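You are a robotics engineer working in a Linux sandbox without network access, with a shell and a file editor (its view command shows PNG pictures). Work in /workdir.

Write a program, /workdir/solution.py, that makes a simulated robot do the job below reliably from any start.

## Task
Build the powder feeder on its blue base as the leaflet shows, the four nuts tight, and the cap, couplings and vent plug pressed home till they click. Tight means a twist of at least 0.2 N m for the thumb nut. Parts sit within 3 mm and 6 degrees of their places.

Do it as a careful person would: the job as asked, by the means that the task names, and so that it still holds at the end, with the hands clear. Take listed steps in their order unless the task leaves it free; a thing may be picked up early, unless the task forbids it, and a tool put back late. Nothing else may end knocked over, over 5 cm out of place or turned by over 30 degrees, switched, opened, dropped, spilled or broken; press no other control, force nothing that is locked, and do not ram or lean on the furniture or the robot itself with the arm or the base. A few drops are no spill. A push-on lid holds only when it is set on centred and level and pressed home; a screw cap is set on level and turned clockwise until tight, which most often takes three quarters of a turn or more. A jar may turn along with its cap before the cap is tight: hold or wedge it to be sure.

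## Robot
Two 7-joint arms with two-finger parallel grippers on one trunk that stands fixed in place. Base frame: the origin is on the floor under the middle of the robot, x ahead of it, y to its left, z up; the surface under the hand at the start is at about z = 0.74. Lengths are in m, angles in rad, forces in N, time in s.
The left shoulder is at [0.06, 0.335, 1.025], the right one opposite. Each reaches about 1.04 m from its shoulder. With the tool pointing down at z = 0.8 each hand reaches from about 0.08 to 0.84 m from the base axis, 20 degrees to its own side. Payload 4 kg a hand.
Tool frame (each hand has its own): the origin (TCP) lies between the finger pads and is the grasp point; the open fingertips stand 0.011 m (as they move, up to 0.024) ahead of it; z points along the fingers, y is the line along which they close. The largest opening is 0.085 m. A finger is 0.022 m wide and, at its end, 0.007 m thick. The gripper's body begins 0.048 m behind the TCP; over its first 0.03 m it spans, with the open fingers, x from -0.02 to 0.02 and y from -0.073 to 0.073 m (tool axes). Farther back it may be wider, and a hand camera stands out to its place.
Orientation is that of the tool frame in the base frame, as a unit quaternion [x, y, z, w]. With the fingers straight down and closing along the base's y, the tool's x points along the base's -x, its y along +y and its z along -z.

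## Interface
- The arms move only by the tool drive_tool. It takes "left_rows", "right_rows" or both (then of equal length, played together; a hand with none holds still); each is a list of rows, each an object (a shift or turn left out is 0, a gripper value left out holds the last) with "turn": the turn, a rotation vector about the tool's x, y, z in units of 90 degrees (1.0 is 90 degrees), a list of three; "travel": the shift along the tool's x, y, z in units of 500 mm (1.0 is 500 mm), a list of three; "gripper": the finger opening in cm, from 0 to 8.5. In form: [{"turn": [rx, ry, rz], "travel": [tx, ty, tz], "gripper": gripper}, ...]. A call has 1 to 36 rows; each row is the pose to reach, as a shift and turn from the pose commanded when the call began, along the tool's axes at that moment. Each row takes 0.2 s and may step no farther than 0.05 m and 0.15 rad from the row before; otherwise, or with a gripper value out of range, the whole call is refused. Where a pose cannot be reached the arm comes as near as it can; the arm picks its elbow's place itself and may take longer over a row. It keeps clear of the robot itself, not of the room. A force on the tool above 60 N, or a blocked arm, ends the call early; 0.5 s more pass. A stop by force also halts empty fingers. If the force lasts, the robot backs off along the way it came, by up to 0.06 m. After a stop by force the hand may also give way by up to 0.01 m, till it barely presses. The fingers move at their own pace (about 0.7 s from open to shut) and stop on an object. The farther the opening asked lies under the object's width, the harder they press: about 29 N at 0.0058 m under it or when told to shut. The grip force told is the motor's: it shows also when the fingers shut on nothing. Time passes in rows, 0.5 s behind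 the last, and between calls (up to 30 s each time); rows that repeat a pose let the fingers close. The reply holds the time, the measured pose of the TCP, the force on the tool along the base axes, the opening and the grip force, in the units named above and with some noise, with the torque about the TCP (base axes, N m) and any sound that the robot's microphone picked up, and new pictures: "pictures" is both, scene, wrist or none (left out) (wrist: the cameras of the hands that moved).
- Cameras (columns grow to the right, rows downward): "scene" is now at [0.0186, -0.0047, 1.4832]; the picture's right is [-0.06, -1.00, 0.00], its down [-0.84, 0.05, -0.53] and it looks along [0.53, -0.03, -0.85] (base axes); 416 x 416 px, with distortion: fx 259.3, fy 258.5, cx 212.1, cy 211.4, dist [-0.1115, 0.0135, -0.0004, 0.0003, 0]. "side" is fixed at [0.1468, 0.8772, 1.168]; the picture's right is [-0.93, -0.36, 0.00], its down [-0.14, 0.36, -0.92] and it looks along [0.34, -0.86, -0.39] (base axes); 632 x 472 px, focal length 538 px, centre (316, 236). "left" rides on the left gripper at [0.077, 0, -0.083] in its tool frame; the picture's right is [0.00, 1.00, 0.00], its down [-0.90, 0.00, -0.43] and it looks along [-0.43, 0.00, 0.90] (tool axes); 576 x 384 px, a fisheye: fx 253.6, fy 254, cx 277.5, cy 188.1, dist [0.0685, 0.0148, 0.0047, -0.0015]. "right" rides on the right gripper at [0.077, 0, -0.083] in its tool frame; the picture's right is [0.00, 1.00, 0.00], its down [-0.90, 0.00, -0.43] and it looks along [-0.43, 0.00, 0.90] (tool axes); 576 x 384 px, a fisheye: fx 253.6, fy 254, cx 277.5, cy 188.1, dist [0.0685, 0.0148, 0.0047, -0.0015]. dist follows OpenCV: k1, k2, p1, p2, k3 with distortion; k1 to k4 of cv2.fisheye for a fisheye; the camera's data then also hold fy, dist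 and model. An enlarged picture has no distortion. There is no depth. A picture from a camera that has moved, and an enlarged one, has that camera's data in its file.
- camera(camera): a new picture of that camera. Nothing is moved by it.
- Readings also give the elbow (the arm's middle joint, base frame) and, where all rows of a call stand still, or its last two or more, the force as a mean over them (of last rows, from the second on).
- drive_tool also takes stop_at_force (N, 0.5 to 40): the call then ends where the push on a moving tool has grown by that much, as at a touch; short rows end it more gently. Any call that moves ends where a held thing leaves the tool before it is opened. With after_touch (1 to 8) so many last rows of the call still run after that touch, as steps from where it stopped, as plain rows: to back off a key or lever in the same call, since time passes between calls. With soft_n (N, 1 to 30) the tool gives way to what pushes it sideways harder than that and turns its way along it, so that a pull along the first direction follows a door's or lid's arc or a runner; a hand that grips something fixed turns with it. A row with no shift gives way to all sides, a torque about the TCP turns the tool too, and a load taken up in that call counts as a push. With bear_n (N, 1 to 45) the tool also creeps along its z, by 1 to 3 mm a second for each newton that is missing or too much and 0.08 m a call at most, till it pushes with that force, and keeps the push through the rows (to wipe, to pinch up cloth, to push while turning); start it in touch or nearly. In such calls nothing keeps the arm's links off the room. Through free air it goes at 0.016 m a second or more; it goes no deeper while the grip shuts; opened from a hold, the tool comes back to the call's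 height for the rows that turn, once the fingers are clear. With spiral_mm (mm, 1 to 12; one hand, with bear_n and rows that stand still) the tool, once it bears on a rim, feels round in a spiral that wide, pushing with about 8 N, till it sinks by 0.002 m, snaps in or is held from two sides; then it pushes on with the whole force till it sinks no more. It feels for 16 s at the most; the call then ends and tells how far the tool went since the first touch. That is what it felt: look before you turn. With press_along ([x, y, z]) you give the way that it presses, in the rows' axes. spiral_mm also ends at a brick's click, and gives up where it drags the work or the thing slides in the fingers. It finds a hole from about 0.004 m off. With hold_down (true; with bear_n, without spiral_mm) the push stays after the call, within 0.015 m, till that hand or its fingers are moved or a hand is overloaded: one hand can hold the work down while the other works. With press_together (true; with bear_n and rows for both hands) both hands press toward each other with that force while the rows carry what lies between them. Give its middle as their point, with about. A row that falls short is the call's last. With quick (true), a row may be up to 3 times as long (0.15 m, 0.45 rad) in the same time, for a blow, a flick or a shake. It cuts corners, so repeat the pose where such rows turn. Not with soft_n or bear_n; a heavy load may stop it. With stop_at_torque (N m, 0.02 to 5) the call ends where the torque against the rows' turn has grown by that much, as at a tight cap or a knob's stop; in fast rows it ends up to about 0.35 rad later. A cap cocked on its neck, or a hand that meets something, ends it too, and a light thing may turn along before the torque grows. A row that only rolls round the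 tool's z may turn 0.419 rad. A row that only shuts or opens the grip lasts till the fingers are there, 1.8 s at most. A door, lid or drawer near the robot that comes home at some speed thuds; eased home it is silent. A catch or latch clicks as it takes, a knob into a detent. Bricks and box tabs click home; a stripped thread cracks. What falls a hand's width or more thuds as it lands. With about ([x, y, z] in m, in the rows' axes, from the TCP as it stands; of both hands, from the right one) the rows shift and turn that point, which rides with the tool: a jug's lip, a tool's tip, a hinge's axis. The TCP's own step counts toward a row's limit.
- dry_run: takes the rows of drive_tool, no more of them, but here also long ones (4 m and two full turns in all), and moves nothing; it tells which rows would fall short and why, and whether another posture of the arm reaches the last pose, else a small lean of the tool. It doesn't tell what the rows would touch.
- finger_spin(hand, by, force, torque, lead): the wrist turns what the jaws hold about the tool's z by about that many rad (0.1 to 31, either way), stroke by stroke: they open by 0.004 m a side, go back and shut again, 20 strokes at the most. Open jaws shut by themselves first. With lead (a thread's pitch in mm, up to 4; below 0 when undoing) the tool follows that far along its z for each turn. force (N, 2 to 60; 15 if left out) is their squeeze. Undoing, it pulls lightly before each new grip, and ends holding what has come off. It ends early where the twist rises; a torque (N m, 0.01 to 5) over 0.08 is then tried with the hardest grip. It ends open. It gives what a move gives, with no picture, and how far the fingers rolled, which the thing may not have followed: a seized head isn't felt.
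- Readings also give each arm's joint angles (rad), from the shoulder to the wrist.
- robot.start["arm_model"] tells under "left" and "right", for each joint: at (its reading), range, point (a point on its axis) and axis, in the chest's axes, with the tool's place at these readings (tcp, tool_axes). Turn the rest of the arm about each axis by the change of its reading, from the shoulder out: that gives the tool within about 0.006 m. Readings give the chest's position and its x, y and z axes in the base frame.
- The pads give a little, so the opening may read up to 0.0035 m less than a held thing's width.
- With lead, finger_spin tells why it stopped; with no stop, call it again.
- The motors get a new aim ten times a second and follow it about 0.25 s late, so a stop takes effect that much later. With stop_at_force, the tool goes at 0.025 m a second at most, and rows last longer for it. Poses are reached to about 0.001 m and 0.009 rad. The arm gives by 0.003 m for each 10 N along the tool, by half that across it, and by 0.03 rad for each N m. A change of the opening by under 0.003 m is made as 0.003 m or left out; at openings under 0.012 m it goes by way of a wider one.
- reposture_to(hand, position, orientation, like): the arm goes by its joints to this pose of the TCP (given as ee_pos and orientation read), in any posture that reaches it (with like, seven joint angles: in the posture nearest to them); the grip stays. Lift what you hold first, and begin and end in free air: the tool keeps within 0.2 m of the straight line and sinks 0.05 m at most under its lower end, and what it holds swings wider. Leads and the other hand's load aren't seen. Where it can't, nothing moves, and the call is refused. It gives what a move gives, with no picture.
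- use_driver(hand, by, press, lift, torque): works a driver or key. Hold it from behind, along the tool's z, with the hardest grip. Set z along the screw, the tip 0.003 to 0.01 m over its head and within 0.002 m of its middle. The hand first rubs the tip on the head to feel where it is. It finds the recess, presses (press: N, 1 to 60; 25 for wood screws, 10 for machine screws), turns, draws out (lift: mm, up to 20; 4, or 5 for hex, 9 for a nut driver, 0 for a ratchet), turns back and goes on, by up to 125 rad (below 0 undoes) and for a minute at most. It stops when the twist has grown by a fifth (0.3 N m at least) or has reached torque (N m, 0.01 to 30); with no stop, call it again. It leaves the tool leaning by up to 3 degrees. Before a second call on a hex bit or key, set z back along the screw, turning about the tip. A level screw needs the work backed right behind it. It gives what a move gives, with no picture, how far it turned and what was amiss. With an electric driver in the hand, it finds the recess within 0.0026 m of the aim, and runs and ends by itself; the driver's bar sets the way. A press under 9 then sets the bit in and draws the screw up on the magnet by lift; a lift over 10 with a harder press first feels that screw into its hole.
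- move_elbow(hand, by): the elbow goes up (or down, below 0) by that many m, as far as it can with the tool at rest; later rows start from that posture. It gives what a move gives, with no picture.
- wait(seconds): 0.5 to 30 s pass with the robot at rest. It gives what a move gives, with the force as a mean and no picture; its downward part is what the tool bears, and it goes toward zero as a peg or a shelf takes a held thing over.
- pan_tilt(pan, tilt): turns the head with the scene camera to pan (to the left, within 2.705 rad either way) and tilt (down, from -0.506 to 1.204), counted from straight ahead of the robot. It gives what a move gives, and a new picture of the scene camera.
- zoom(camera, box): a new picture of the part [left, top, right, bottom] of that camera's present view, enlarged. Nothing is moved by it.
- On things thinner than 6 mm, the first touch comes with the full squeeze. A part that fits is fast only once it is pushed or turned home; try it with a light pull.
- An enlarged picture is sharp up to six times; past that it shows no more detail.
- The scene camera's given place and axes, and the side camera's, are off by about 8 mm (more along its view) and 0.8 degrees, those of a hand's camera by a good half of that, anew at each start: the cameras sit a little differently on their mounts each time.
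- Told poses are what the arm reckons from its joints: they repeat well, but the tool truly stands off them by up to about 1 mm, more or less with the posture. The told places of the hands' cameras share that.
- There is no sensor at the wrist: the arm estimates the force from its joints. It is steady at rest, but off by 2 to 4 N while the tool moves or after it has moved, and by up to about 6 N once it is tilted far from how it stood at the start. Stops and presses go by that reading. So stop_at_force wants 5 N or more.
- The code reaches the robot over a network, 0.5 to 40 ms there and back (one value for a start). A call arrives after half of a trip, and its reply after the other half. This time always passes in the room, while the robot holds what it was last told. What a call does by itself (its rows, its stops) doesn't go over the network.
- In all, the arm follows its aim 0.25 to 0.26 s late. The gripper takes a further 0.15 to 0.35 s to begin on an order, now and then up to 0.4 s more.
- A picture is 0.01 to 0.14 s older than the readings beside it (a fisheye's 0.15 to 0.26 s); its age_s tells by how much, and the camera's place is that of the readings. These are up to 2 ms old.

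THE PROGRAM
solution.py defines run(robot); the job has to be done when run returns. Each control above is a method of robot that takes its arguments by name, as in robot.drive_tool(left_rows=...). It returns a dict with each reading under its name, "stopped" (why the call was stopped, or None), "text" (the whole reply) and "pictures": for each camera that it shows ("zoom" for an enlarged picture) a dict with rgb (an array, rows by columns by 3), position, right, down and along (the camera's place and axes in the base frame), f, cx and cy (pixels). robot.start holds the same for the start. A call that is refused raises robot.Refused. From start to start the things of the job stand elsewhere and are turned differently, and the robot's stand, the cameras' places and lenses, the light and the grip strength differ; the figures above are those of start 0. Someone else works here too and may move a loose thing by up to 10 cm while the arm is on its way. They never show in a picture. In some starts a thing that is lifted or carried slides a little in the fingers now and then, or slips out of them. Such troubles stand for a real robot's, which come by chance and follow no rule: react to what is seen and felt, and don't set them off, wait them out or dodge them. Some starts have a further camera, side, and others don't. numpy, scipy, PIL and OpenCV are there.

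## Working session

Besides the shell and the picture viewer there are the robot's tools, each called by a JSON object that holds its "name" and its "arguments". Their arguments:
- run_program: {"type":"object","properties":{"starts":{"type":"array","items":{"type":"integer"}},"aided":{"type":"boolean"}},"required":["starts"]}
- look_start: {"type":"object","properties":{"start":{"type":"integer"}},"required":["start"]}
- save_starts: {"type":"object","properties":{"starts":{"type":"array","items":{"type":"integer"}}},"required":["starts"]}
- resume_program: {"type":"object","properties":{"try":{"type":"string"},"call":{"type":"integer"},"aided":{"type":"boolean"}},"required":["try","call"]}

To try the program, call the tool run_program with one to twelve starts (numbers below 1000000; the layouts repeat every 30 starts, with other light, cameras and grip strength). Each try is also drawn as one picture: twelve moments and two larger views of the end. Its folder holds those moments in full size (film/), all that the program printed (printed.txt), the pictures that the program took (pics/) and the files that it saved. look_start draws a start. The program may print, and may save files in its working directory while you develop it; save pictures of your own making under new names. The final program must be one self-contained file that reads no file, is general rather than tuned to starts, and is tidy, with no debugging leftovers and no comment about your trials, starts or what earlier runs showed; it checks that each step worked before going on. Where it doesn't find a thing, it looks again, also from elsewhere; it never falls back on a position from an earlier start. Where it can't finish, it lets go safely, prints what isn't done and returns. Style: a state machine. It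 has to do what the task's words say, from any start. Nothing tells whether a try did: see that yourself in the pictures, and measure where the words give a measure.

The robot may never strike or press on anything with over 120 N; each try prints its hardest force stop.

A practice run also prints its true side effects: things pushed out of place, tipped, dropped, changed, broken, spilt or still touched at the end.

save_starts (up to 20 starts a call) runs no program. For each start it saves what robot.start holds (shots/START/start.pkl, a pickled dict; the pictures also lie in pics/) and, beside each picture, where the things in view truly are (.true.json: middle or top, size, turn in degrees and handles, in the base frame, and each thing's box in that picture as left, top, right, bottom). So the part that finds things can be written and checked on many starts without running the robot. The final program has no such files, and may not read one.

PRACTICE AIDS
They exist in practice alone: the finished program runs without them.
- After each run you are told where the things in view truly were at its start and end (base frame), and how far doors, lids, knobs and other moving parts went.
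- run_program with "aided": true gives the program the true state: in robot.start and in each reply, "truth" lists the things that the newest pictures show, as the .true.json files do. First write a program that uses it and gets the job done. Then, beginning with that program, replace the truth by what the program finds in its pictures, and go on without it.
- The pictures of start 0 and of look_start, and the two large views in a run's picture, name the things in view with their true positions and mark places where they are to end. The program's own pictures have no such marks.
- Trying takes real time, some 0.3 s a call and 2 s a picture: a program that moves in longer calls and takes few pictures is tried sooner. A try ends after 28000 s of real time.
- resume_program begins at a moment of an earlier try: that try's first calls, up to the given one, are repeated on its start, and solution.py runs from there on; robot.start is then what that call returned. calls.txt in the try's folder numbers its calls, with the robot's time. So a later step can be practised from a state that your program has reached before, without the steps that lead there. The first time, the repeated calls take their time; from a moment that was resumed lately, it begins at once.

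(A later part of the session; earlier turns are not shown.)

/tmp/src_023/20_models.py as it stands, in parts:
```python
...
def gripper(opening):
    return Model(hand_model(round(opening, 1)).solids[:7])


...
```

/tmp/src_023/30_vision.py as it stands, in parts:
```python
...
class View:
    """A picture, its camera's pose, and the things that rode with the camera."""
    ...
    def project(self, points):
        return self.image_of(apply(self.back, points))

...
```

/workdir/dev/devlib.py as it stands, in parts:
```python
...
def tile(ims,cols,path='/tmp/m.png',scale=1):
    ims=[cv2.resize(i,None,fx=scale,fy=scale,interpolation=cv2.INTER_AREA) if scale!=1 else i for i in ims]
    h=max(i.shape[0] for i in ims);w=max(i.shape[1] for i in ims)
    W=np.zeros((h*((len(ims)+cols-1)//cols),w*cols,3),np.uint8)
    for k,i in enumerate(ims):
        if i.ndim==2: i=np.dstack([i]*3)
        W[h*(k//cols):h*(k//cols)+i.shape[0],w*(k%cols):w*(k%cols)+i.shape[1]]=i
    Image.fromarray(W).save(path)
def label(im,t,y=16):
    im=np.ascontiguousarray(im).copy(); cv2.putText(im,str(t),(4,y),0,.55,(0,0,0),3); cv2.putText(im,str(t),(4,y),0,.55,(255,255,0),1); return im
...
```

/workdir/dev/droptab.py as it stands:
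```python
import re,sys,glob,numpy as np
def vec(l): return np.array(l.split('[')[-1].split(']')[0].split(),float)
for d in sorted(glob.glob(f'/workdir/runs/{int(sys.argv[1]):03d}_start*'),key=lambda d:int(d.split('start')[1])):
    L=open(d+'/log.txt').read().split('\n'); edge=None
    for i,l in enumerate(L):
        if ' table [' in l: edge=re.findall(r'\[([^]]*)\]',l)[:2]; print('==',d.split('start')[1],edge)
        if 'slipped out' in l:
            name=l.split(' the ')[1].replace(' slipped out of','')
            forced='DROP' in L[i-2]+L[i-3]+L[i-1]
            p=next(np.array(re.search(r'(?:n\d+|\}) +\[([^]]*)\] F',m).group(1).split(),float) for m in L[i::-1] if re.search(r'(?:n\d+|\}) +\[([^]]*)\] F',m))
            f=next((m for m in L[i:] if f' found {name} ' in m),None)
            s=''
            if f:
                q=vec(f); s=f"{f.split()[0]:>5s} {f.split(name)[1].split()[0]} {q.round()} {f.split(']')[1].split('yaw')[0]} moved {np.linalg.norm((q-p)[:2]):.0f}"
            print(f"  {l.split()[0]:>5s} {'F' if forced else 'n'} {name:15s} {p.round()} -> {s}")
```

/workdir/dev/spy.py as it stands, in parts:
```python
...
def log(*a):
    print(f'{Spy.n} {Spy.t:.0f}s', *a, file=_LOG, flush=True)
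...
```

```bash
cd /workdir; cat dev/hooks.py dev/drops.py dev/spy.py dev/devlib.py dev/lg.sh dev/ed.py dev/build.py
```

```text
# ---- development hooks
cv2.setNumThreads(1)
def desc(a, p):
    return 'd%.0f t%.0f s%.2f' % (np.linalg.norm(a.to_wrist(p)), np.sign(p[2, 0])*angle_between(p[:3, 2], -Z)/DEG, a.strain(p))
def mname(m):
    return next((k.name for k in KINDS.values() if k.model is m), 'pads')
_support = support
def support(model, pose, views, others=()):
    s = _support(model, pose, views, others); f = sys._getframe(1); who = f.f_code.co_name
    if who == 'evidence': return s
    if who == 'judge' and f.f_back.f_code.co_name == 'inspect': who = 'inspect'
    if who in ('inspect', 'align', 'verify', 'confirm', 'measure_load', 'measure_nut', 'pick', 'check_feeder') and views:
        log(f' {who} {mname(model)} sup {s:.2f}', show(pose), f'eye {np.linalg.norm(views[0].eye-place(pose)):.0f} pts', sum(len(Outline(v, model, pose, others)) for v in views))
        ims = [draw(v, [(model, pose)], others) for v in views[-2:]]
        Spy.k += 1; cv2.imwrite(f'd_{Spy.k:04d}_{Spy.n}_{who}_{mname(model).replace(" ", "")}.jpg', np.hstack(ims)[..., ::-1], [1, 80])
    return s
Spy.k = 0
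_assign = World.assign
def assign(self, search, finds, least):
    _assign(self, search, finds, least)
    for t in self.things:
        for f in finds:
            if f.pose is t.pose: log(f' found {t.kind.name} {f.score:.2f}', t.middle, 'lean %.0f yaw %.0f' % (angle_between(t.pose[:3, 2], Z)/DEG, heading(t.pose)/DEG))
World.assign = assign
class DevJob(Job):
    def run(self):
        for st in State:
            if st is not State.DONE: setattr(self, st.name.lower(), self.wrap(st.name, getattr(self, st.name.lower())))
        Job.run(self)
    def wrap(self, name, f):
        def call():
            log(name, self.steps[0].part if self.steps else '', f'cpu {time.process_time():.0f}', 'swivel', *['%.0f' % (a.swivel()/DEG) for a in self.arms])
            try: return f()
            except (Setback, self.robot.Refused) as e:
                log('!!! SETBACK', name, self.steps[0].part if self.steps else '', e); raise
        return call
    def survey(self):
        r = Job.survey(self)
        for a in self.arms: log(' mount', a.side, '%.2f' % a.mount_support, place(a.mount)-place(TOLD_MOUNT), rotvec(a.mount@inverse(TOLD_MOUNT))/DEG)
        log(' table', *self.world.extent, 'leaflet', None if self.world.leaflet is None else place(self.world.leaflet), 'missing', [t.kind.name for t in self.world.missing()])
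        pickle.dump(({i: t.pose for i, t in enumerate(self.world.things)}, self.world.extent, self.world.leaflet), open('world.pkl', 'wb'))
        pickle.dump({a.side: (a.mount, a.wood, a.camera_offset) for a in self.arms}, open('mounts.pkl', 'wb'))
        return r
    def adopt(s, hop, state):
        r = Job.adopt(s, hop, state); h = s.hop; pl = s.planner(h.thing); w = h.hold.width
        rooms = pl.room_at_work(h.take, w+4), pl.room_at_work(h.put, w+4)
        log(f'>> {h.thing.kind.name} {h.arm.side[0]} {h.seat.finish.name} {"rack" if h.seat.receiver is s.world.rack else ""} c{h.cost:.1f} hc{h.hold.cost:.1f} w{w:.0f} | {desc(h.arm,h.take)} room {rooms[0]:.0f} | {desc(h.arm,h.put)} room {rooms[1]:.0f}')
        return r
    def note_load(s, held):
        old = s.hop.hold.held; Job.note_load(s, held)
        log(' load', place(held)-place(old), rotvec(held@inverse(old))/DEG)
    def sink(s, goal, heights):
        left = Job.sink(s, goal, heights); e = inverse(goal)@s.arm.pose
        log(f' sink left {left:.1f} xy', (place(s.arm.pose)-place(goal))[:2], 'rot', rotvec(e)/DEG)
        return left
def which_start(robot):
    return int(os.getcwd().split('start')[-1])
def prepare(job, start): pass
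def run(robot):
    import resource, traceback
    start = which_start(robot); log('start', start, os.getcwd())
    job = DevJob(Spy(robot)); prepare(job, start)
    try: job.run()
    except Exception:
        log(traceback.format_exc()); raise
    finally: log('END cpu %.0f rss %d' % (time.process_time(), resource.getrusage(0).ru_maxrss/1024))
# practice only: opens the fingers during carries, to test the recovery
P_DROP=0.45
class Dropper(Spy):
    row=None
    def drive_tool(s, **kw):
        f=Spy.__getattr__(s,'drive_tool'); key=next(k for k in kw if k.endswith('_rows')); rows=kw[key]
        if Dropper.row is None or not Dropper.job.holding() or len(rows)<5 or len(kw)>1: return f(**kw)
        k=min(Dropper.row,len(rows)-4); Dropper.row=None
        rows=[dict(r) for r in rows[:k+4]]; rows[k]['gripper']=min(Dropper.width+12,85)/10
        r=f(**{key:rows}); log('DROP at row',k,1000*np.array(r[key[:-4]+'ee_pos']))
        s.robot.wait(seconds=1.0)
        return {**f(**{key:[{'gripper':0}]}),'stopped':'dropped'}
def prepare(job, start):
    Dropper.job=job; rng=np.random.default_rng(start); spy=Dropper(job.robot.robot); job.robot=spy
    for a in job.arms: a.robot=spy
    job.steps=[s for i,s in enumerate(STEPS) if s.part!='nut' or i in (5,6,7,8)]
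    pick,finish=job.pick,job.finish; count={}
    def my_pick():
        Dropper.row=None; r=pick(); t=job.hop.thing
        if count.get(t,0)<(2 if t.kind.model.radius>45 else 1) and rng.random()<P_DROP:
            count[t]=count.get(t,0)+1; Dropper.row,Dropper.width=int(rng.integers(2,12)),job.hop.hold.width
        return r
    def my_screw():
        job.hop.thing.fitted=True; return State.RELEASE
    def my_finish():
        if not job.steps or job.holding() or not job.surveyed: return finish()
        w=job.world; gone=[t for t in w.missing() if t.kind.grips] or [t for t in w.things if t.kind.name==job.steps[0].part and t.loose][:1]
        log('!!! GAVE UP', job.steps[0].part, 'gone', [t.kind.name for t in gone]); print('GAVE UP',job.steps[0].part)
        names={job.steps[0].part}
        if names & {'cover','chamber ring'} or any(t.fitted for t in gone): return finish()
        for t in gone:
            if t.lost: w.things.remove(t)
            if t.kind.name!='nut': names.add(t.kind.name)
        for s in job.steps:
            if s.receiver in names: names.add(s.part)
        job.steps=[s for s in job.steps if s.part not in names]
        job.setbacks=job.rounds=job.searches=0; job.shunned=[]
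        return State.CHOOSE
    job.pick,job.screw,job.finish=my_pick,my_screw,my_finish
import pickle, time, sys, os
np.set_printoptions(precision=2, suppress=True, linewidth=200)
_LOG = open('log.txt', 'w')
class Spy:
    "logs every call"
    n = 0; t = 0.0; truth = {}
    def __init__(s, robot):
        s.robot = robot; s.start = robot.start; s.Refused = robot.Refused
        if 'left' not in s.start.get('pictures', {}):
            s.start = {**pickle.load(open('/workdir/shots/0/start.pkl','rb')), **{k: v for k, v in robot.wait(seconds=0.5).items() if k != 'pictures'}}
    def __getattr__(s, name):
        f = getattr(s.robot, name)
        def call(**kw):
            r = f(**kw); Spy.n += 1; Spy.t = r.get('time', Spy.t)
            for th in r.get('truth') or []:
                c = np.r_[1000*np.array(th['centre']), th.get('yaw', 0), th.get('tilt', 0)]; old = Spy.truth.setdefault(th['name'], [])
                if not any(np.abs(c-o).max() < 1.5 for o in old[-4 if 'nut' in th['name'] else -1:]):
                    if old and Spy.t > 100: log('   truth', th['name'], c)
                    old.append(c)
            if name in ('zoom', 'camera'): return r
            h = 'left' if 'left_rows' in kw or kw.get('hand') == 'left' else 'right' if 'right_rows' in kw or kw.get('hand') == 'right' else None
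            opts = {k: (v if not isinstance(v, list) else np.round(v, 3).tolist()) for k, v in kw.items() if not k.endswith('_rows')}
            if name == 'dry_run':
                log('  dry', h, r['text'][:300].replace('\n', ' | ')); return r
            known = ('time', 'left_', 'right_', 'chest', 'head pan', 'left joints', 'right joints')
            extra = ' | '.join(l for l in r['text'].split('\n') if l and not l.startswith(known))
            if h:
                log(f"  {name[:5]} {h[0]} n{len(kw.get(h+'_rows', []))}", opts or '', 1000*np.array(r[h+'_ee_pos']), 'F', np.array(r[h+'_wrist_force']),
                    'w%.1f g%.0f' % (1000*r[h+'_grip_width'], r[h+'_grasp_force']), 'j', np.array(r[h+'_joint angles']).round(1), extra)
            elif extra: log('  ', name, extra)
            return r
        return call
def log(*a):
    print(f'{Spy.n} {Spy.t:.0f}s', *a, file=_LOG, flush=True)
def show(pose):
    r = rotvec(pose)/DEG
    return f'{place(pose)} z-axis{pose[:2,2]/DEG} yaw {heading(pose)/DEG:.1f}'
def draw(view, things, others=(), name=None):
    im = view.rgb.copy()
    for m, p in things:
        o = Outline(view, m, p, [t for t in things if t[1] is not p]+list(others))
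        if not len(o): continue
        off, w = o.offsets(3)
        for u, a, b in zip(o.uv, off, w):
            cv2.circle(im, (int(u[0]), int(u[1])), 1, (0, 255, 0) if b > 0.2 and abs(a) < 1.5 else (255, 0, 255), -1)
    if name: cv2.imwrite(f'd_{Spy.n:04d}_{name}.jpg', im[..., ::-1])
    return im
import glob,pickle,sys,os,time
from PIL import Image
for _f in sorted(glob.glob('/workdir/src/[0-9]*.py')):
    exec(compile(open(_f).read(),_f,'exec'))
np.set_printoptions(precision=2,suppress=True,linewidth=160)
def tile(ims,cols,path='/tmp/m.png',scale=1):
    ims=[cv2.resize(i,None,fx=scale,fy=scale,interpolation=cv2.INTER_AREA) if scale!=1 else i for i in ims]
    h=max(i.shape[0] for i in ims);w=max(i.shape[1] for i in ims)
    W=np.zeros((h*((len(ims)+cols-1)//cols),w*cols,3),np.uint8)
    for k,i in enumerate(ims):
        if i.ndim==2: i=np.dstack([i]*3)
        W[h*(k//cols):h*(k//cols)+i.shape[0],w*(k%cols):w*(k%cols)+i.shape[1]]=i
    Image.fromarray(W).save(path)
def label(im,t,y=16):
    im=np.ascontiguousarray(im).copy(); cv2.putText(im,str(t),(4,y),0,.55,(0,0,0),3); cv2.putText(im,str(t),(4,y),0,.55,(255,255,0),1); return im
def draw(view,things,others=(),up=1,col=True):
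    im=cv2.resize(view.rgb,None,fx=up,fy=up,interpolation=cv2.INTER_CUBIC) if up!=1 else view.rgb.copy()
    for m,p in things:
        o=Outline(view,m,p,[t for t in things if t[0] is not m or t[1] is not p]+list(others))
        if not len(o): continue
        off,w=o.offsets(3)
        for u,a,b in zip(o.uv,off,w):
            c=(0,255,0) if b>0.2 and abs(a)<1.3 else (255,0,255)
            if up==1: im[int(u[1]),int(u[0])]=c
            else: cv2.circle(im,(int(u[0]*up),int(u[1]*up)),1,c,-1)
    return im
def ortho(view,pose,half,res,z=0):
    g=np.arange(-half,half,res)+res/2
    xx,yy=np.meshgrid(g,-g)
    return sample(view.rgb,view.project(apply(pose,np.dstack([xx,yy,np.full_like(xx,z)]))))
from scipy.spatial import cKDTree
def fit_dims(build,P,pose,views,spread=(3,3,0,0,0,.1),reaches=(2,1.5,1,1,.7,.5,.4,.3,.3),sp=2.0,fixed=(),others=(),vfree=0.15):
    "P: dict of params; each view gets a little own shift"
    P=dict(P); names=[n for n in P if n not in fixed]; n=len(names); nv=len(views)
    S=np.r_[spread,[sp]*n,[vfree]*(3*nv)]; tot=np.zeros(len(S)); dv=np.zeros((nv,3))
    for reach in reaches:
        m=build(**P); ms=[build(**{**P,k:P[k]+1e-4}) for k in names]
        rows=[];offs=[];ws=[]
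        for iv,v in enumerate(views):
            pv=shift(*dv[iv])@pose
            o=Outline(v,m,pv,others)
            if len(o)<5: continue
            px=max(reach*o.scale,1.5); a,w=o.offsets(px)
            eye=apply(inverse(pv),v.eye); L=m.edges(eye,5.0/o.scale)[0]; idx=cKDTree(L).query(o.local)[1]
            sl=o.slopes(place(pv)); J=np.zeros((len(o),n+3*nv))
            for j,mm in enumerate(ms):
                L2=mm.edges(eye,5.0/o.scale)[0]
                if len(L2)!=len(L): continue
                J[:,j]=(((L2[idx]-L[idx])/1e-4)@pose[:3,:3].T*sl[:,:3]).sum(1)
            J[:,n+3*iv:n+3*iv+3]=sl[:,:3]
            rows.append(np.hstack([sl,J])*S/px);offs.append(a/px);ws.append(w)
        ch=robust_step(np.vstack(rows),np.concatenate(offs),np.concatenate(ws),tot); tot+=ch; ch=ch*S
        pose=moved(pose,ch[:6]); dv+=ch[6+n:].reshape(-1,3)
        for j,k in enumerate(names): P[k]+=ch[6+j]
    m=build(**P)
    print({k:round(float(x),2) for k,x in P.items()},place(pose),round(heading(pose)/DEG,2),'sup',np.array([support(m,shift(*d)@pose,[v],others) for v,d in zip(views,dv)]))
    return P,pose,m,dv
import json
def load_view(run,n,mount=None,riders=()):
    f=glob.glob(f'/workdir/runs/{run:03d}_*/pics/{n:03d}_zoom.png')[0]
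    d=json.load(open(f[:-3]+'json')); d['rgb']=np.array(Image.open(f).convert('RGB'))
    return View(d,TOLD_MOUNT if mount is None else mount,riders)
def load_survey(s,run=15):
    d=pickle.load(open(f'/workdir/runs/{run:03d}_start{s}/survey.pkl','rb')); V=[]
    for x in d['views']:
        v=View.__new__(View); v.__dict__.update(x); v.riders=[(gripper(x['opening']),v.tool)]; V.append(v)
    for h in('left','right'):
        W=[v for v in V if v.side==h]; w=wood_tint(W)
        for v in W: v.wood=w
    return V
def truth(s):
    return json.load(open(glob.glob(f'/workdir/shots/{s%30}/pics/*scene.true.json')[0]))['things']

def mosaic(V,fn=lambda v:v.rgb,res=1.5,z=740,div=1):
    xx,yy=np.meshgrid(np.arange(1050,150,-res),np.arange(750,-750,-res),indexing='ij'); P=np.dstack([xx,yy,np.full_like(xx,z)]).reshape(-1,3)
    acc=None; ws=np.zeros(len(P))+1e-12
    for v in V:
        k=v.shows(P); d=unit(P[k]-v.eye); w=(-d[:,2])**40
        val=sample(fn(v),v.project(P[k])/div).reshape(k.sum(),-1)
        if acc is None: acc=np.zeros((len(P),val.shape[1]))
        acc[k]+=val*w[:,None]; ws[k]+=w
    return (acc/ws[:,None]).reshape(xx.shape+(-1,))
TNAME={'feeder drive base':'base','glide ring':'glide ring','metering disc':'disc','chamber ring':'chamber ring','chamber cover':'cover','white spreader shoe':'white shoe','black suction shoe':'black shoe','hopper funnel':'funnel','stirrer cone':'stirrer','sight tube':'sight tube','powder sieve':'sieve','hopper lid':'lid','red hub cap':'cap','thumb nut':'nut'}
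def stations_of(V):
    S=[]
    for v in V:
        if S and np.linalg.norm(S[-1][0].eye-v.eye)<5: S[-1].append(v)
        else: S.append([v])
    return [Station(x) for x in S]
#!/bin/bash
# lg.sh run start pattern nlines [width]: condensed log
grep -A$4 -m1 -- "$3" /workdir/runs/$(printf %03d $1)_start$2/log.txt | grep -v "${NOT:- truth }" | grep -vE "${ALL:+NOMATCH}"'^[0-9]+ [0-9]+s   drive . n[0-9]+ +(\{.stop_at_force.: 10.0\} )?\[[^]]*\] F \[[^]]*\] w[0-9.]+ g[0-9]+ j \[[^]]*\] $' | grep -vE '^[0-9]+ [0-9]+s [A-Z]+ ' | sed -e "s/{'stop_at_force': 10.0}/sf/; s/the force on the tool changed by as much as was asked.*/FORCE/; s/ j \[[^]]*\]//; s/{'hand'[^}]*orientation[^}]*}//; s/  */ /g" | cut -c1-${5:-190}
import re
def sub(path, old, new):
    path='/workdir/src/'+path; s=open(path).read(); assert s.count(old)==1,(s.count(old),old); open(path,'w').write(s.replace(old,new))
def method(path,name,new,indent='    '):
    path='/workdir/src/'+path; s=open(path).read()
    m=list(re.finditer(rf'^{indent}def {name}\(.*?(?=^{indent}(def |@|# )|^\S|\Z)',s,re.S|re.M)); assert len(m)==1,(name,len(m)); m=m[0]
    tail=m[0][len(m[0].rstrip('\n')):]
    open(path,'w').write(s[:m.start()]+new.strip('\n')+tail+s[m.end():])
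"""build.py [extra files...] : src/*.py (+ extras) -> solution.py"""
import glob,sys
t=''.join(open(f).read() for f in sorted(glob.glob('/workdir/src/[0-9]*.py')))
for f in sys.argv[1:]:
    t+='\n\n'+open(f).read()
compile(t,'solution.py','exec')
open('/workdir/solution.py','w').write(t)
print(t.count('\n'),'lines')
```

```bash
cd /workdir; ls runs/023_start61 | grep -v '^d_' | head -20; ls runs/023_start61/pics | wc -l; python dev/droptab.py 023 2>&1 | cut -c1-170 | head -110
```

```text
calls.txt
film
film.png
log.txt
mounts.pkl
pics
printed.txt
solution.py
world.pkl
756
== 60 [' 252. -696.', '948. 597.']
    132 F glide ring      [393.  52. 895.] ->   139 0.70 [368. 100. 745.]  lean 0  moved 54
    188 F disc            [341. 315. 901.] ->   198 0.91 [319. 378. 750.]  lean 0  moved 66
    309 n cover           [514.  75. 943.] ->   316 0.85 [487.  72. 756.]  lean 0  moved 28
    369 n nut             [328. -91. 937.] ->   439 0.90 [ 302. -142.  748.]  lean 0  moved 57
    428 n nut             [ 321. -113.  907.] ->   439 0.90 [ 302. -142.  748.]  lean 0  moved 35
    634 n yellow coupling [ 522. -271.  825.] ->   641 0.66 [ 523. -272.  770.]  lean 0  moved 1
    687 F green coupling  [383.  48. 880.] ->   694 0.64 [363.  10. 748.]  lean 90  moved 42
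    767 F vent plug       [ 562. -331.  846.] ->   944 0.56 [ 540. -228.  772.]  lean 90  moved 105
   1037 n funnel          [ 562. -503.  964.] ->  1044 0.72 [ 568. -533.  768.]  lean 0  moved 31
   1086 n stirrer         [603.   4. 857.] ->  1094 0.73 [602.   4. 776.]  lean 0  moved 1
   1109 n stirrer         [359. -12. 982.] ->  1117 0.82 [512.   1. 751.]  lean 99  moved 153
== 61 [' 351. -645.', '1044.  648.']
     96 F glide ring      [531.  92. 927.] ->   103 0.58 [545. 171. 745.]  lean 0  moved 81
    246 F chamber ring    [519.  58. 936.] -> 
== 62 [' 303. -546.', '999. 747.']
    215 F chamber ring    [588. 280. 961.] ->   222 0.70 [604. 291. 766.]  lean 0  moved 19
    355 F nut             [449. -56. 926.] ->   379 0.85 [422. 131. 748.]  lean 0  moved 189
    372 n nut             [420. 130. 803.] ->   379 0.85 [422. 131. 748.]  lean 0  moved 2
    451 F black shoe      [489. -56. 972.] ->   460 0.81 [472. -59. 750.]  lean 85  moved 17
    554 F white shoe      [ 665. -166.  974.] ->   561 0.74 [ 719. -213.  753.]  lean 85  moved 71
    662 F yellow coupling [536.  56. 914.] ->   676 0.73 [582.  10. 748.]  lean 90  moved 65
    774 F green coupling  [493. 203. 932.] ->   781 0.61 [608. 205. 748.]  lean 90  moved 115
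    953 n sight tube      [459. 363. 940.] ->  1127 0.41 [423. 458. 765.]  lean 90  moved 101
   1178 F sieve           [466.  53. 980.] ->  1191 0.68 [426. -34. 750.]  lean 0  moved 96
   1233 F lid             [463.  61. 973.] ->  1240 0.58 [396. -48. 750.]  lean 180  moved 128
== 63 [' 351. -696.', '1044.  597.']
    177 F cap             [503. -14. 915.] ->   185 0.84 [462. -59. 747.]  lean 0  moved 61
    236 F chamber ring    [553.  26. 929.] ->   255 0.55 [592.  90. 766.]  lean 0  moved 76
    272 n chamber ring    [548.  16. 968.] ->   308 0.77 [637. 333. 766.]  lean 0  moved 329
    323 n chamber ring    [624. 281. 831.] ->   330 0.82 [637. 334. 766.]  lean 0  moved 54
    379 F cover           [546.   4. 941.] ->   387 0.90 [503.  86. 756.]  lean 0  moved 93
    405 F cover           [544.  28. 940.] ->   413 0.93 [503.  88. 756.]  lean 0  moved 73
    430 n cover           [533.  92. 812.] ->   438 0.94 [505.  88. 756.]  lean 0  moved 29
    539 F nut             [ 466. -157.  929.] ->   580 0.91 [ 483. -154.  748.]  lean 0  moved 17
    555 F vent plug       [418.  55. 875.] ->   580 0.76 [410.  11. 749.]  lean 90  moved 45
    572 F nut             [453. -81. 910.] ->   580 0.91 [ 483. -154.  748.]  lean 0  moved 79
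    681 F white shoe      [727. -81. 974.] ->   688 0.89 [797. -95. 767.]  lean 0  moved 71
    732 F yellow coupling [ 595. -478.  826.] ->   739 0.69 [ 706. -457.  748.]  lean 90  moved 113
    844 F green coupling  [612. -46. 914.] ->   865 0.82 [1022. -338.  748.]  lean 90  moved 503
   2049 F funnel          [ 584. -157.  943.] ->  2221 0.47 [ 549. -241.  768.]  lean 180  moved 90
   2503 n sight tube      [529. -94. 982.] ->  2694 0.50 [ 559. -226.  765.]  lean 90  moved 135
   2740 n sieve           [ 487. -314.  906.] ->  2747 0.55 [ 466. -239.  750.]  lean 180  moved 77
   2775 F sieve           [ 458. -222.  921.] ->  2783 0.57 [ 489. -235.  750.]  lean 0  moved 33
   2796 n sieve           [ 491. -234.  809.] ->  2803 0.52 [ 488. -236.  750.]  lean 0  moved 3
== 64 [' 351. -498.', '1044.  738.']
    159 n cap             [706. 224. 932.] ->   166 0.62 [738. 239. 747.]  lean 0  moved 36
    244 F cover           [554. 161. 948.] ->   428 0.44 [516. 261. 756.]  lean 0  moved 107
== 65 [' 402. -498.', '1050.  741.']
    131 F glide ring      [590. 222. 893.] ->   138 0.58 [507. 219. 762.]  lean 90  moved 83
    180 n cover           [512. 354. 798.] ->   234 0.84 [524. 364. 756.]  lean 0  moved 16
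    227 F disc            [540. 189. 908.] ->   240 0.55 [526. 280. 750.]  lean 0  moved 93
    959 F chamber ring    [537. 139. 876.] ->  1141 0.38 [522. 153. 766.]  lean 0  moved 21
== 66 [' 351. -693.', '1041.  597.']
    160 F cap             [506. -94. 911.] ->   167 0.71 [ 510. -161.  747.]  lean 0  moved 67
    287 n nut             [ 474. -183.  908.] ->   365 0.85 [ 496. -253.  748.]  lean 0  moved 73
    303 F nut             [440. -49. 932.] ->   365 0.85 [ 496. -253.  748.]  lean 0  moved 211
    462 F white shoe      [ 630. -138.  974.] ->   469 0.87 [ 684. -176.  767.]  lean 0  moved 66
    514 n yellow coupling [ 410. -284.  807.] ->   526 0.68 [ 433. -257.  748.]  lean 90  moved 36
    544 F yellow coupling [ 561. -382.  892.] ->   551 0.66 [ 480. -311.  748.]  lean 90  moved 108
    645 F green coupling  [ 438. -417.  857.] ->   661 0.52 [ 488. -509.  755.]  lean 0  moved 104
    766 F vent plug       [ 641. -351.  848.] ->   773 0.68 [ 482. -272.  752.]  lean 180  moved 178
    841 n funnel          [ 522. -106.  965.] ->   848 0.76 [ 508. -152.  768.]  lean 0  moved 48
    896 n stirrer         [510. -56. 988.] ->   904 0.69 [ 505. -270.  751.]  lean 99  moved 214
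    920 n stirrer         [ 538. -278.  802.] ->   927 0.78 [ 517. -274.  751.]  lean 99  moved 21
   1321 F sieve           [ 570. -140. 1020.] ->  1328 0.63 [ 547. -210.  750.]  lean 0  moved 74
== 67 [' 252. -645.', '945. 648.']
    114 F glide ring      [410. 182. 884.] ->   136 0.80 [398. 247. 755.]  lean 0  moved 66
    220 F cap             [ 369. -173.  890.] ->   230 0.82 [ 325. -260.  747.]  lean 0  moved 97
    309 F cover           [385.   0. 937.] -> 
== 68 [' 351. -696.', '1044.  597.']
    314 F nut             [ 575. -144.  928.] ->   390 0.62 [ 572. -250.  748.]  lean 0  moved 106
    367 F yellow coupling [416. -85. 874.] ->   788 0.52 [645.   4. 869.]  lean 0  moved 246
    383 F nut             [ 494. -213.  908.] ->   390 0.62 [ 572. -250.  748.]  lean 0  moved 86
   1743 F green coupling  [ 498. -185.  892.] -> 
   2279 F vent plug       [ 437. -305.  914.] ->  2289 0.80 [ 513. -286.  749.]  lean 90  moved 78
   2391 n sight tube      [578. 107. 955.] ->  2398 0.75 [605.  86. 768.]  lean 0  moved 34
   2413 F sight tube      [554.  12. 986.] ->  2420 0.82 [585.  86. 768.]  lean 0  moved 80
   2466 F sieve           [ 604. -269.  954.] ->  2473 0.68 [ 648. -388.  774.]  lean 0  moved 126
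   2515 F lid             [ 666. -219.  933.] ->  2690 0.46 [ 731. -276.  750.]  lean 0  moved 86
== 69 [' 204. -546.', '900. 747.']
    308 n nut             [397.  84. 923.] ->   552 0.48 [417. -42. 796.]  lean 90  moved 128
    905 F yellow coupling [ 460. -108.  915.] ->   913 0.73 [ 511. -235.  772.]  lean 90  moved 137
   1122 n stirrer         [315.  27. 967.] ->  1309 0.54 [338.  33. 890.]  lean 0  moved 24
== 70 [' 351. -597.', '1047.  699.']
    132 F glide ring      [562. 314. 928.] ->   139 0.62 [564. 410. 745.]  lean 0  moved 96
    185 F disc            [601. 152. 902.] ->   192 0.71 [555. 231. 750.]  lean 0  moved 92
    370 F chamber ring    [585. 128. 960.] ->   377 0.81 [626. 324. 766.]  lean 0  moved 200
    425 F cover           [528. 205. 915.] ->   432 0.83 [459. 256. 756.]  lean 0  moved 86
    449 F cover           [615. 128. 941.] ->   616 0.41 [527. 205. 756.]  lean 0  moved 118
== 71 [' 204. -696.', '897. 597.']
    114 F glide ring      [491. 117. 886.] ->   121 0.58 [310. 145. 762.]  lean 90  moved 183
    557 n disc            [295. 256. 900.] ->   564 0.89 [294. 258. 750.]  lean 0  moved 2
    579 n disc            [296. 255. 809.] ->   586 0.89 [295. 259. 750.]  lean 0  moved 3
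    633 F cap             [451.  -4. 892.] ->   651 0.74 [530.  37. 747.]  lean 0  moved 89
    698 F chamber ring    [453.  -5. 960.] -> 
```

```bash
cd /workdir; cat > /tmp/v1.py <<'E'
exec(open('/workdir/dev/devlib.py').read())
def lv(run,start,n):
    d0=f'/workdir/runs/{run:03d}_start{start}'
    f=f'{d0}/pics/{n:03d}_zoom.png'
    if not os.path.exists(f): return None
    d=json.load(open(f[:-3]+'json')); d['rgb']=np.array(Image.open(f).convert('RGB'))
    return d
if __name__=='__main__':
  ims=[]
  for s,n,p in [(61,246,(524,125,802)),(65,959,(529,151,792)),(71,698,(429,4,790)),(64,244,(517,264,772)),(67,309,(331,35,804)),(70,449,(527,205,772)),(65,227,(526,276,766)),(68,2515,(732,-277,756))]:
    best=None
    for k in range(n,n+14):
        d=lv(23,s,k)
        if d is None: continue
        v=View(d); uv=v.project(np.array(p,float)); e=np.abs(uv-288).max()
        if best is None or e<best[0]: best=(e,k,v)
    ims.append(label(best[2].rgb,f'{s} {best[1]}'))
  tile(ims,4,scale=0.8)
E
python /tmp/v1.py; cat runs/023_start61/pics/25*_zoom.json | head -c 900
```

```text
{"position": [0.6632, -0.0039, 0.9253], "right": [-0.502, -0.8648, -0.0054], "down": [-0.7783, 0.449, 0.439], "along": [-0.3771, 0.2247, -0.8984], "f": 1600.4, "cx": 304.2, "cy": 39.4, "age_s": 0.172}
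```

View /tmp/m.png

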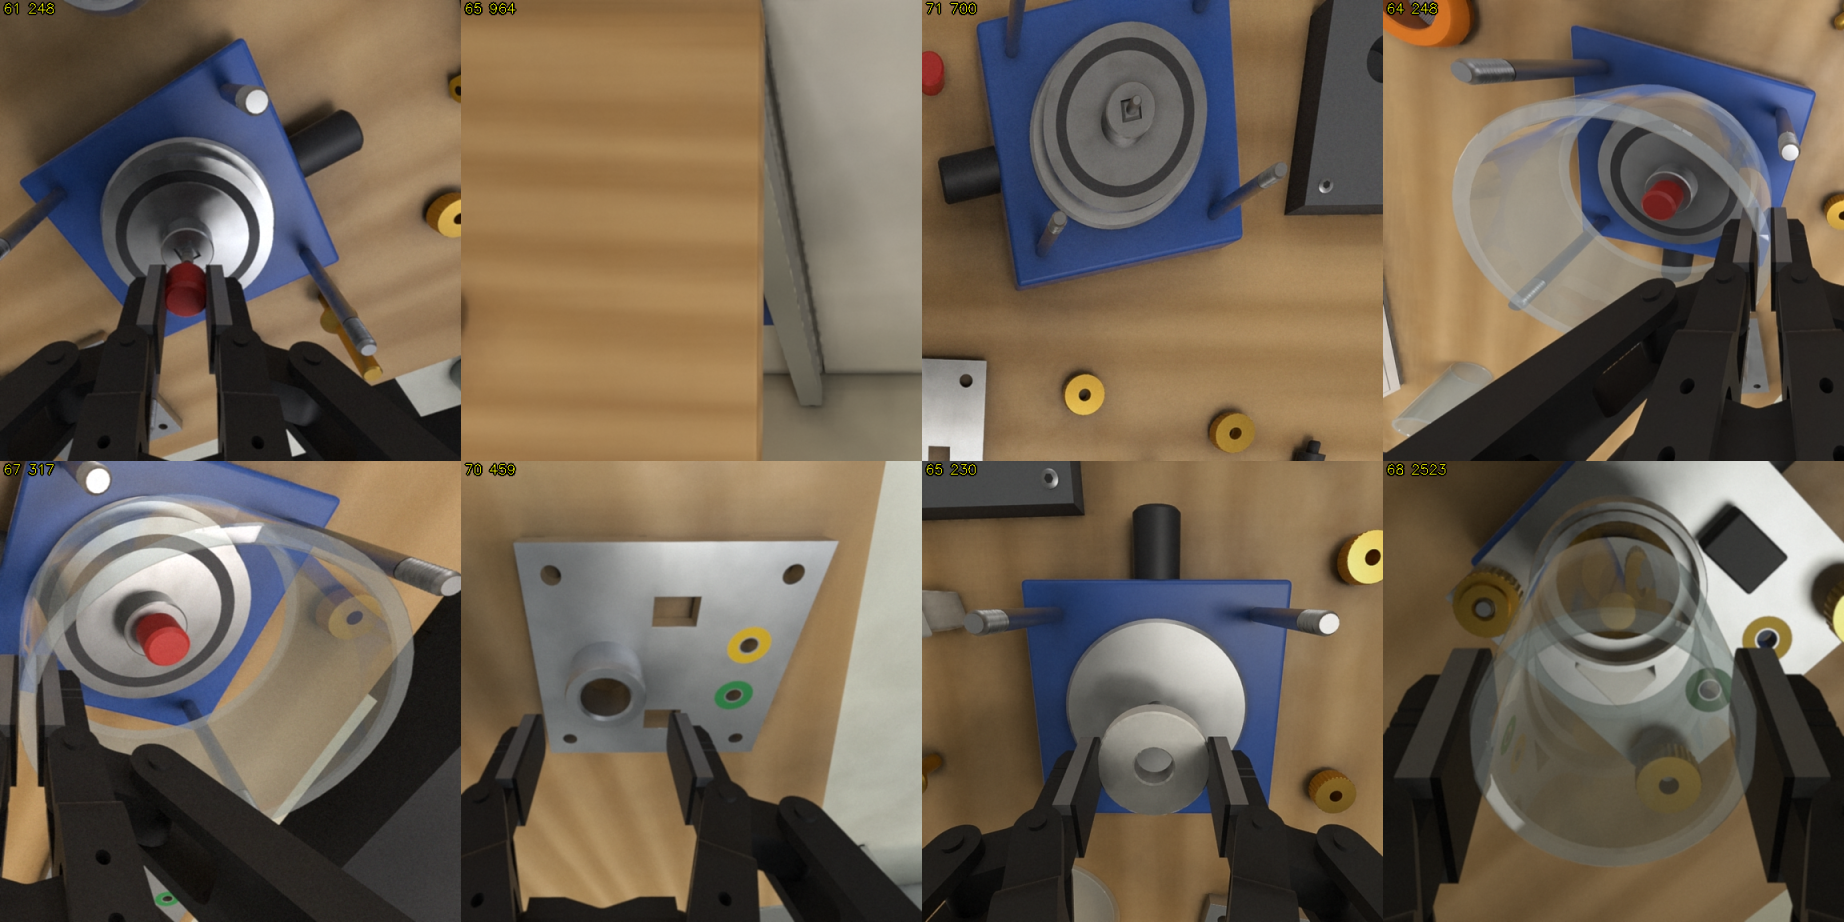

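```bash
cd /workdir; sed -n '1,6p;244,256p' runs/023_start61/calls.txt | cut -c1-200; grep -n "DROP" runs/023_start61/log.txt; ls runs/023_start61/pics | sed -n '1,6p;150,200p' | tr '\n' ' '; wc -l runs/023_start61/calls.txt; tail -3 runs/023_start61/log.txt; ls runs/023_start61/pics | sort -n | tail -3
```

```text
1 8.1 s reposture_to
2 16.1 s reposture_to
3 17.7 s drive_tool
4 18.4 s drive_tool
5 22.0 s reposture_to
6 22.7 s drive_tool
244 321.9 s drive_tool
245 325.1 s drive_tool
246 326.6 s wait
247 327.7 s drive_tool
248 328.9 s drive_tool
249 329.9 s drive_tool
250 331.3 s drive_tool
251 332.3 s wait
252 332.3 s zoom
253 332.3 s zoom
254 332.3 s zoom
255 332.4 s zoom
256 336.0 s drive_tool
76:94 127s DROP at row 9 [530.9  91.4 927.6]
281:244 325s DROP at row 8 [518.6  58.  935.9]
000_left.json 000_left.png 000_right.json 000_right.png 000_scene.json 000_scene.png 218_zoom.png 227_zoom.json 227_zoom.png 230_zoom.json 230_zoom.png 233_zoom.json 233_zoom.png 239_zoom.json 239_zoom.png 243_zoom.json 243_zoom.png 244_zoom.json 244_zoom.png 247_zoom.json 247_zoom.png 248_zoom.json 248_zoom.png 249_zoom.json 249_zoom.png 259_zoom.json 259_zoom.png 262_zoom.json 262_zoom.png 263_zoom.json 263_zoom.png 267_zoom.json 267_zoom.png 268_zoom.json 268_zoom.png 273_zoom.json 273_zoom.png 283_zoom.json 283_zoom.png 284_zoom.json 284_zoom.png 285_zoom.json 285_zoom.png 286_zoom.json 286_zoom.png 289_zoom.json 289_zoom.png 290_zoom.json 290_zoom.png 291_zoom.json 291_zoom.png 292_zoom.json 292_zoom.png 296_zoom.json 296_zoom.png 297_zoom.json 297_zoom.png 774 runs/023_start61/calls.txt
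771 965s   drive l n7  [ 420.1  600.2 1029.7] F [0.1 1.1 0.4] w85.2 g0 j [-1.2  0.5 -1.   1.4  0.4  1.4 -0.3] 
772 966s   drive r n1  [ 419.8 -599.8 1030.3] F [ 0.1 -0.1  0. ] w85.2 g0 j [-1.3  0.6 -1.1  1.4  0.5  1.4 -0.3] 
772 966s END cpu 215 rss 282
820_zoom.png
821_zoom.json
821_zoom.png
```

```bash
cd /workdir; cat >> dev/devlib.py <<'E'

def run_views(run,start,t0=0,t1=1e9):
    "list of (time, side, View) of a logged run"
    import re
    d0=f'/workdir/runs/{run:03d}_start{start}'
    times=[float(l.split()[1]) for l in open(d0+'/calls.txt') if l.split()[-1]=='zoom']
    files=sorted(glob.glob(d0+'/pics/*_zoom.png'),key=lambda f:int(os.path.basename(f).split('_')[0]))
    moves=[(float(m[1]),m[2],float(m[3])) for l in open(d0+'/log.txt') if (m:=re.match(r'\d+ (\d+)s   (?:drive|repos|finge) ([lr]) .* w([0-9.]+) g',l))]
    M=pickle.load(open(d0+'/mounts.pkl','rb')); out=[]
    for t,f in zip(times,files):
        if not t0<=t<=t1: continue
        _,h,w=[m for m in moves if m[0]<=t-0.2][-1]; side='left' if h=='l' else 'right'
        d=json.load(open(f[:-3]+'json')); d['rgb']=np.array(Image.open(f).convert('RGB'))
        mount,wood,off=M[side]; d['position']=np.array(d['position'])-off/1000
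        out.append((t,side,View(d,mount,[(gripper(w),np.eye(4))],wood)))
    return out
def log_time(run,start,call):
    return next(float(l.split()[1][:-1]) for l in open(f'/workdir/runs/{run:03d}_start{start}/log.txt') if l.split()[0].isdigit() and int(l.split()[0])>=call)
E
cat > /tmp/v1.py <<'E'
exec(open('/workdir/dev/devlib.py').read())
CASES=[(61,246,(524,125,802)),(65,959,(529,151,792)),(71,698,(429,4,790)),(64,244,(517,264,772)),(67,309,(331,35,804)),(70,449,(527,205,772)),(65,227,(526,276,766)),(68,2515,(732,-277,756))]
if __name__=='__main__':
  ims=[]
  for s,n,p in CASES:
    t=log_time(23,s,n); V=run_views(23,s,t,t+25)
    t,_,v=min(V,key=lambda x:np.abs(x[2].project(np.array(p,float))-288).max())
    ims.append(label(v.rgb,f'{s} {t}'))
  tile(ims,4,scale=0.8)
E
python /tmp/v1.py
```

```text
(no output)
```

View /tmp/m.png

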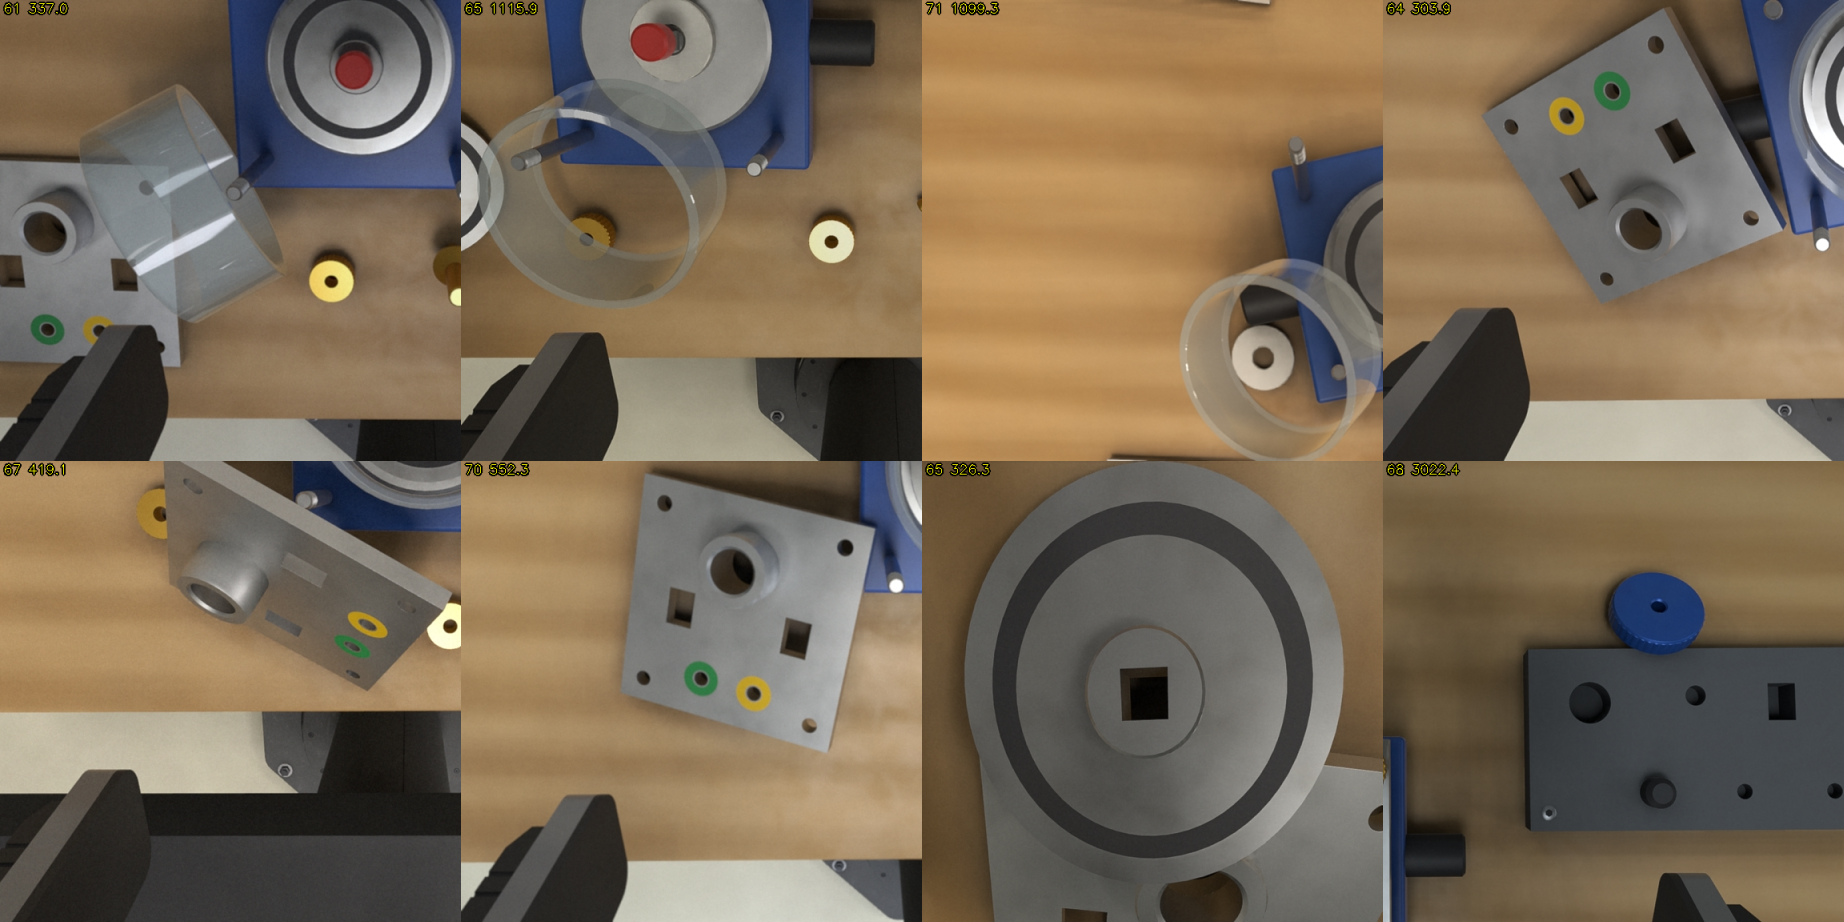

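```bash
cd /workdir; dev/lg.sh 23 60 '^428 ' 75 170 | head -70; ls runs/023_start60/d_*nut* | sed -n '1,40p' | xargs -n1 basename | tr '\n' ' '
```

```text
428 516s !!! SETBACK ALIGN nut the nut slipped out of the fingers
433 532s repos r n0 [ 288. -91.7 1050.3] F [-0.1 -2.1 -0.8] w84.9 g0 
439 533s found nut 0.90 [ 302.37 -142.35 747.5 ] lean 0 yaw 0
439 533s found nut 0.85 [ 429.99 -236.33 747.5 ] lean 0 yaw 0
439 533s found nut 0.65 [303.06 -67.71 747.5 ] lean 0 yaw 0
439 533s >> nut l SCREW c0.5 hc0.0 w28 | d682 t0 s0.46 room 16 | d561 t0 s0.00 room 12
443 549s inspect nut sup 0.90 [ 429.56 -236.71 741.16] z-axis[0. 0.] yaw -60.0 eye 236 pts 188
446 552s confirm nut sup 0.83 [ 429.58 -236.8 739.84] z-axis[0. 0.] yaw -60.0 eye 145 pts 383
448 555s sink left -0.0 xy [0.62 0. ] rot [-0.06 -0.1 0.1 ]
451 557s load [-0.19 -0.01 -0.01] [ 0.1 0.09 -0.14]
456 562s align cover sup 0.79 [ 400.58 -100.98 822.17] z-axis[0. 0.] yaw 3.8 eye 205 pts 918
459 565s measure_load nut sup 0.80 [450.59 -43.9 861.19] z-axis[0.04 0.04] yaw -25.9 eye 122 pts 305
459 565s load [-0. -0.01 -0. ] [ 0.01 -0. -0. ]
461 565s confirm cover sup 0.85 [ 400.6 -101.03 822.12] z-axis[0. 0.] yaw 3.8 eye 181 pts 494
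465 570s sink left 7.1 xy [-0.32 0.53] rot [ 0.02 0.22 -0.21]
467 572s >> nut l SCREW c3.7 hc0.0 w28 | d537 t0 s0.09 room 4 | d644 t0 s0.03 room 12
470 578s inspect nut sup 0.93 [ 302.28 -142.35 739.98] z-axis[0. 0.] yaw 15.0 eye 173 pts 257
473 582s !!! SETBACK PICK nut the nut has moved
474 583s >> nut l SCREW c3.7 hc0.0 w28 | d537 t0 s0.09 room 4 | d644 t0 s0.03 room 12
477 588s inspect nut sup 0.91 [ 302.27 -142.45 740.04] z-axis[0. 0.] yaw -165.0 eye 172 pts 260
480 592s !!! SETBACK PICK nut the nut has moved
d_0039_357_inspect_nut.jpg d_0040_360_confirm_nut.jpg d_0041_374_inspect_nut.jpg d_0042_377_confirm_nut.jpg d_0043_377_confirm_nut.jpg d_0044_377_confirm_nut.jpg d_0045_377_confirm_nut.jpg d_0046_381_inspect_nut.jpg d_0047_381_inspect_nut.jpg d_0048_386_inspect_nut.jpg d_0049_389_confirm_nut.jpg d_0051_402_measure_load_nut.jpg d_0053_416_inspect_nut.jpg d_0054_419_confirm_nut.jpg d_0055_443_inspect_nut.jpg d_0056_446_confirm_nut.jpg d_0058_459_measure_load_nut.jpg d_0060_470_inspect_nut.jpg d_0061_477_inspect_nut.jpg d_0062_484_inspect_nut.jpg d_0063_491_inspect_nut.jpg d_0064_498_inspect_nut.jpg d_0065_505_inspect_nut.jpg d_0066_512_inspect_nut.jpg d_0067_519_inspect_nut.jpg d_0068_526_inspect_nut.jpg 
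```

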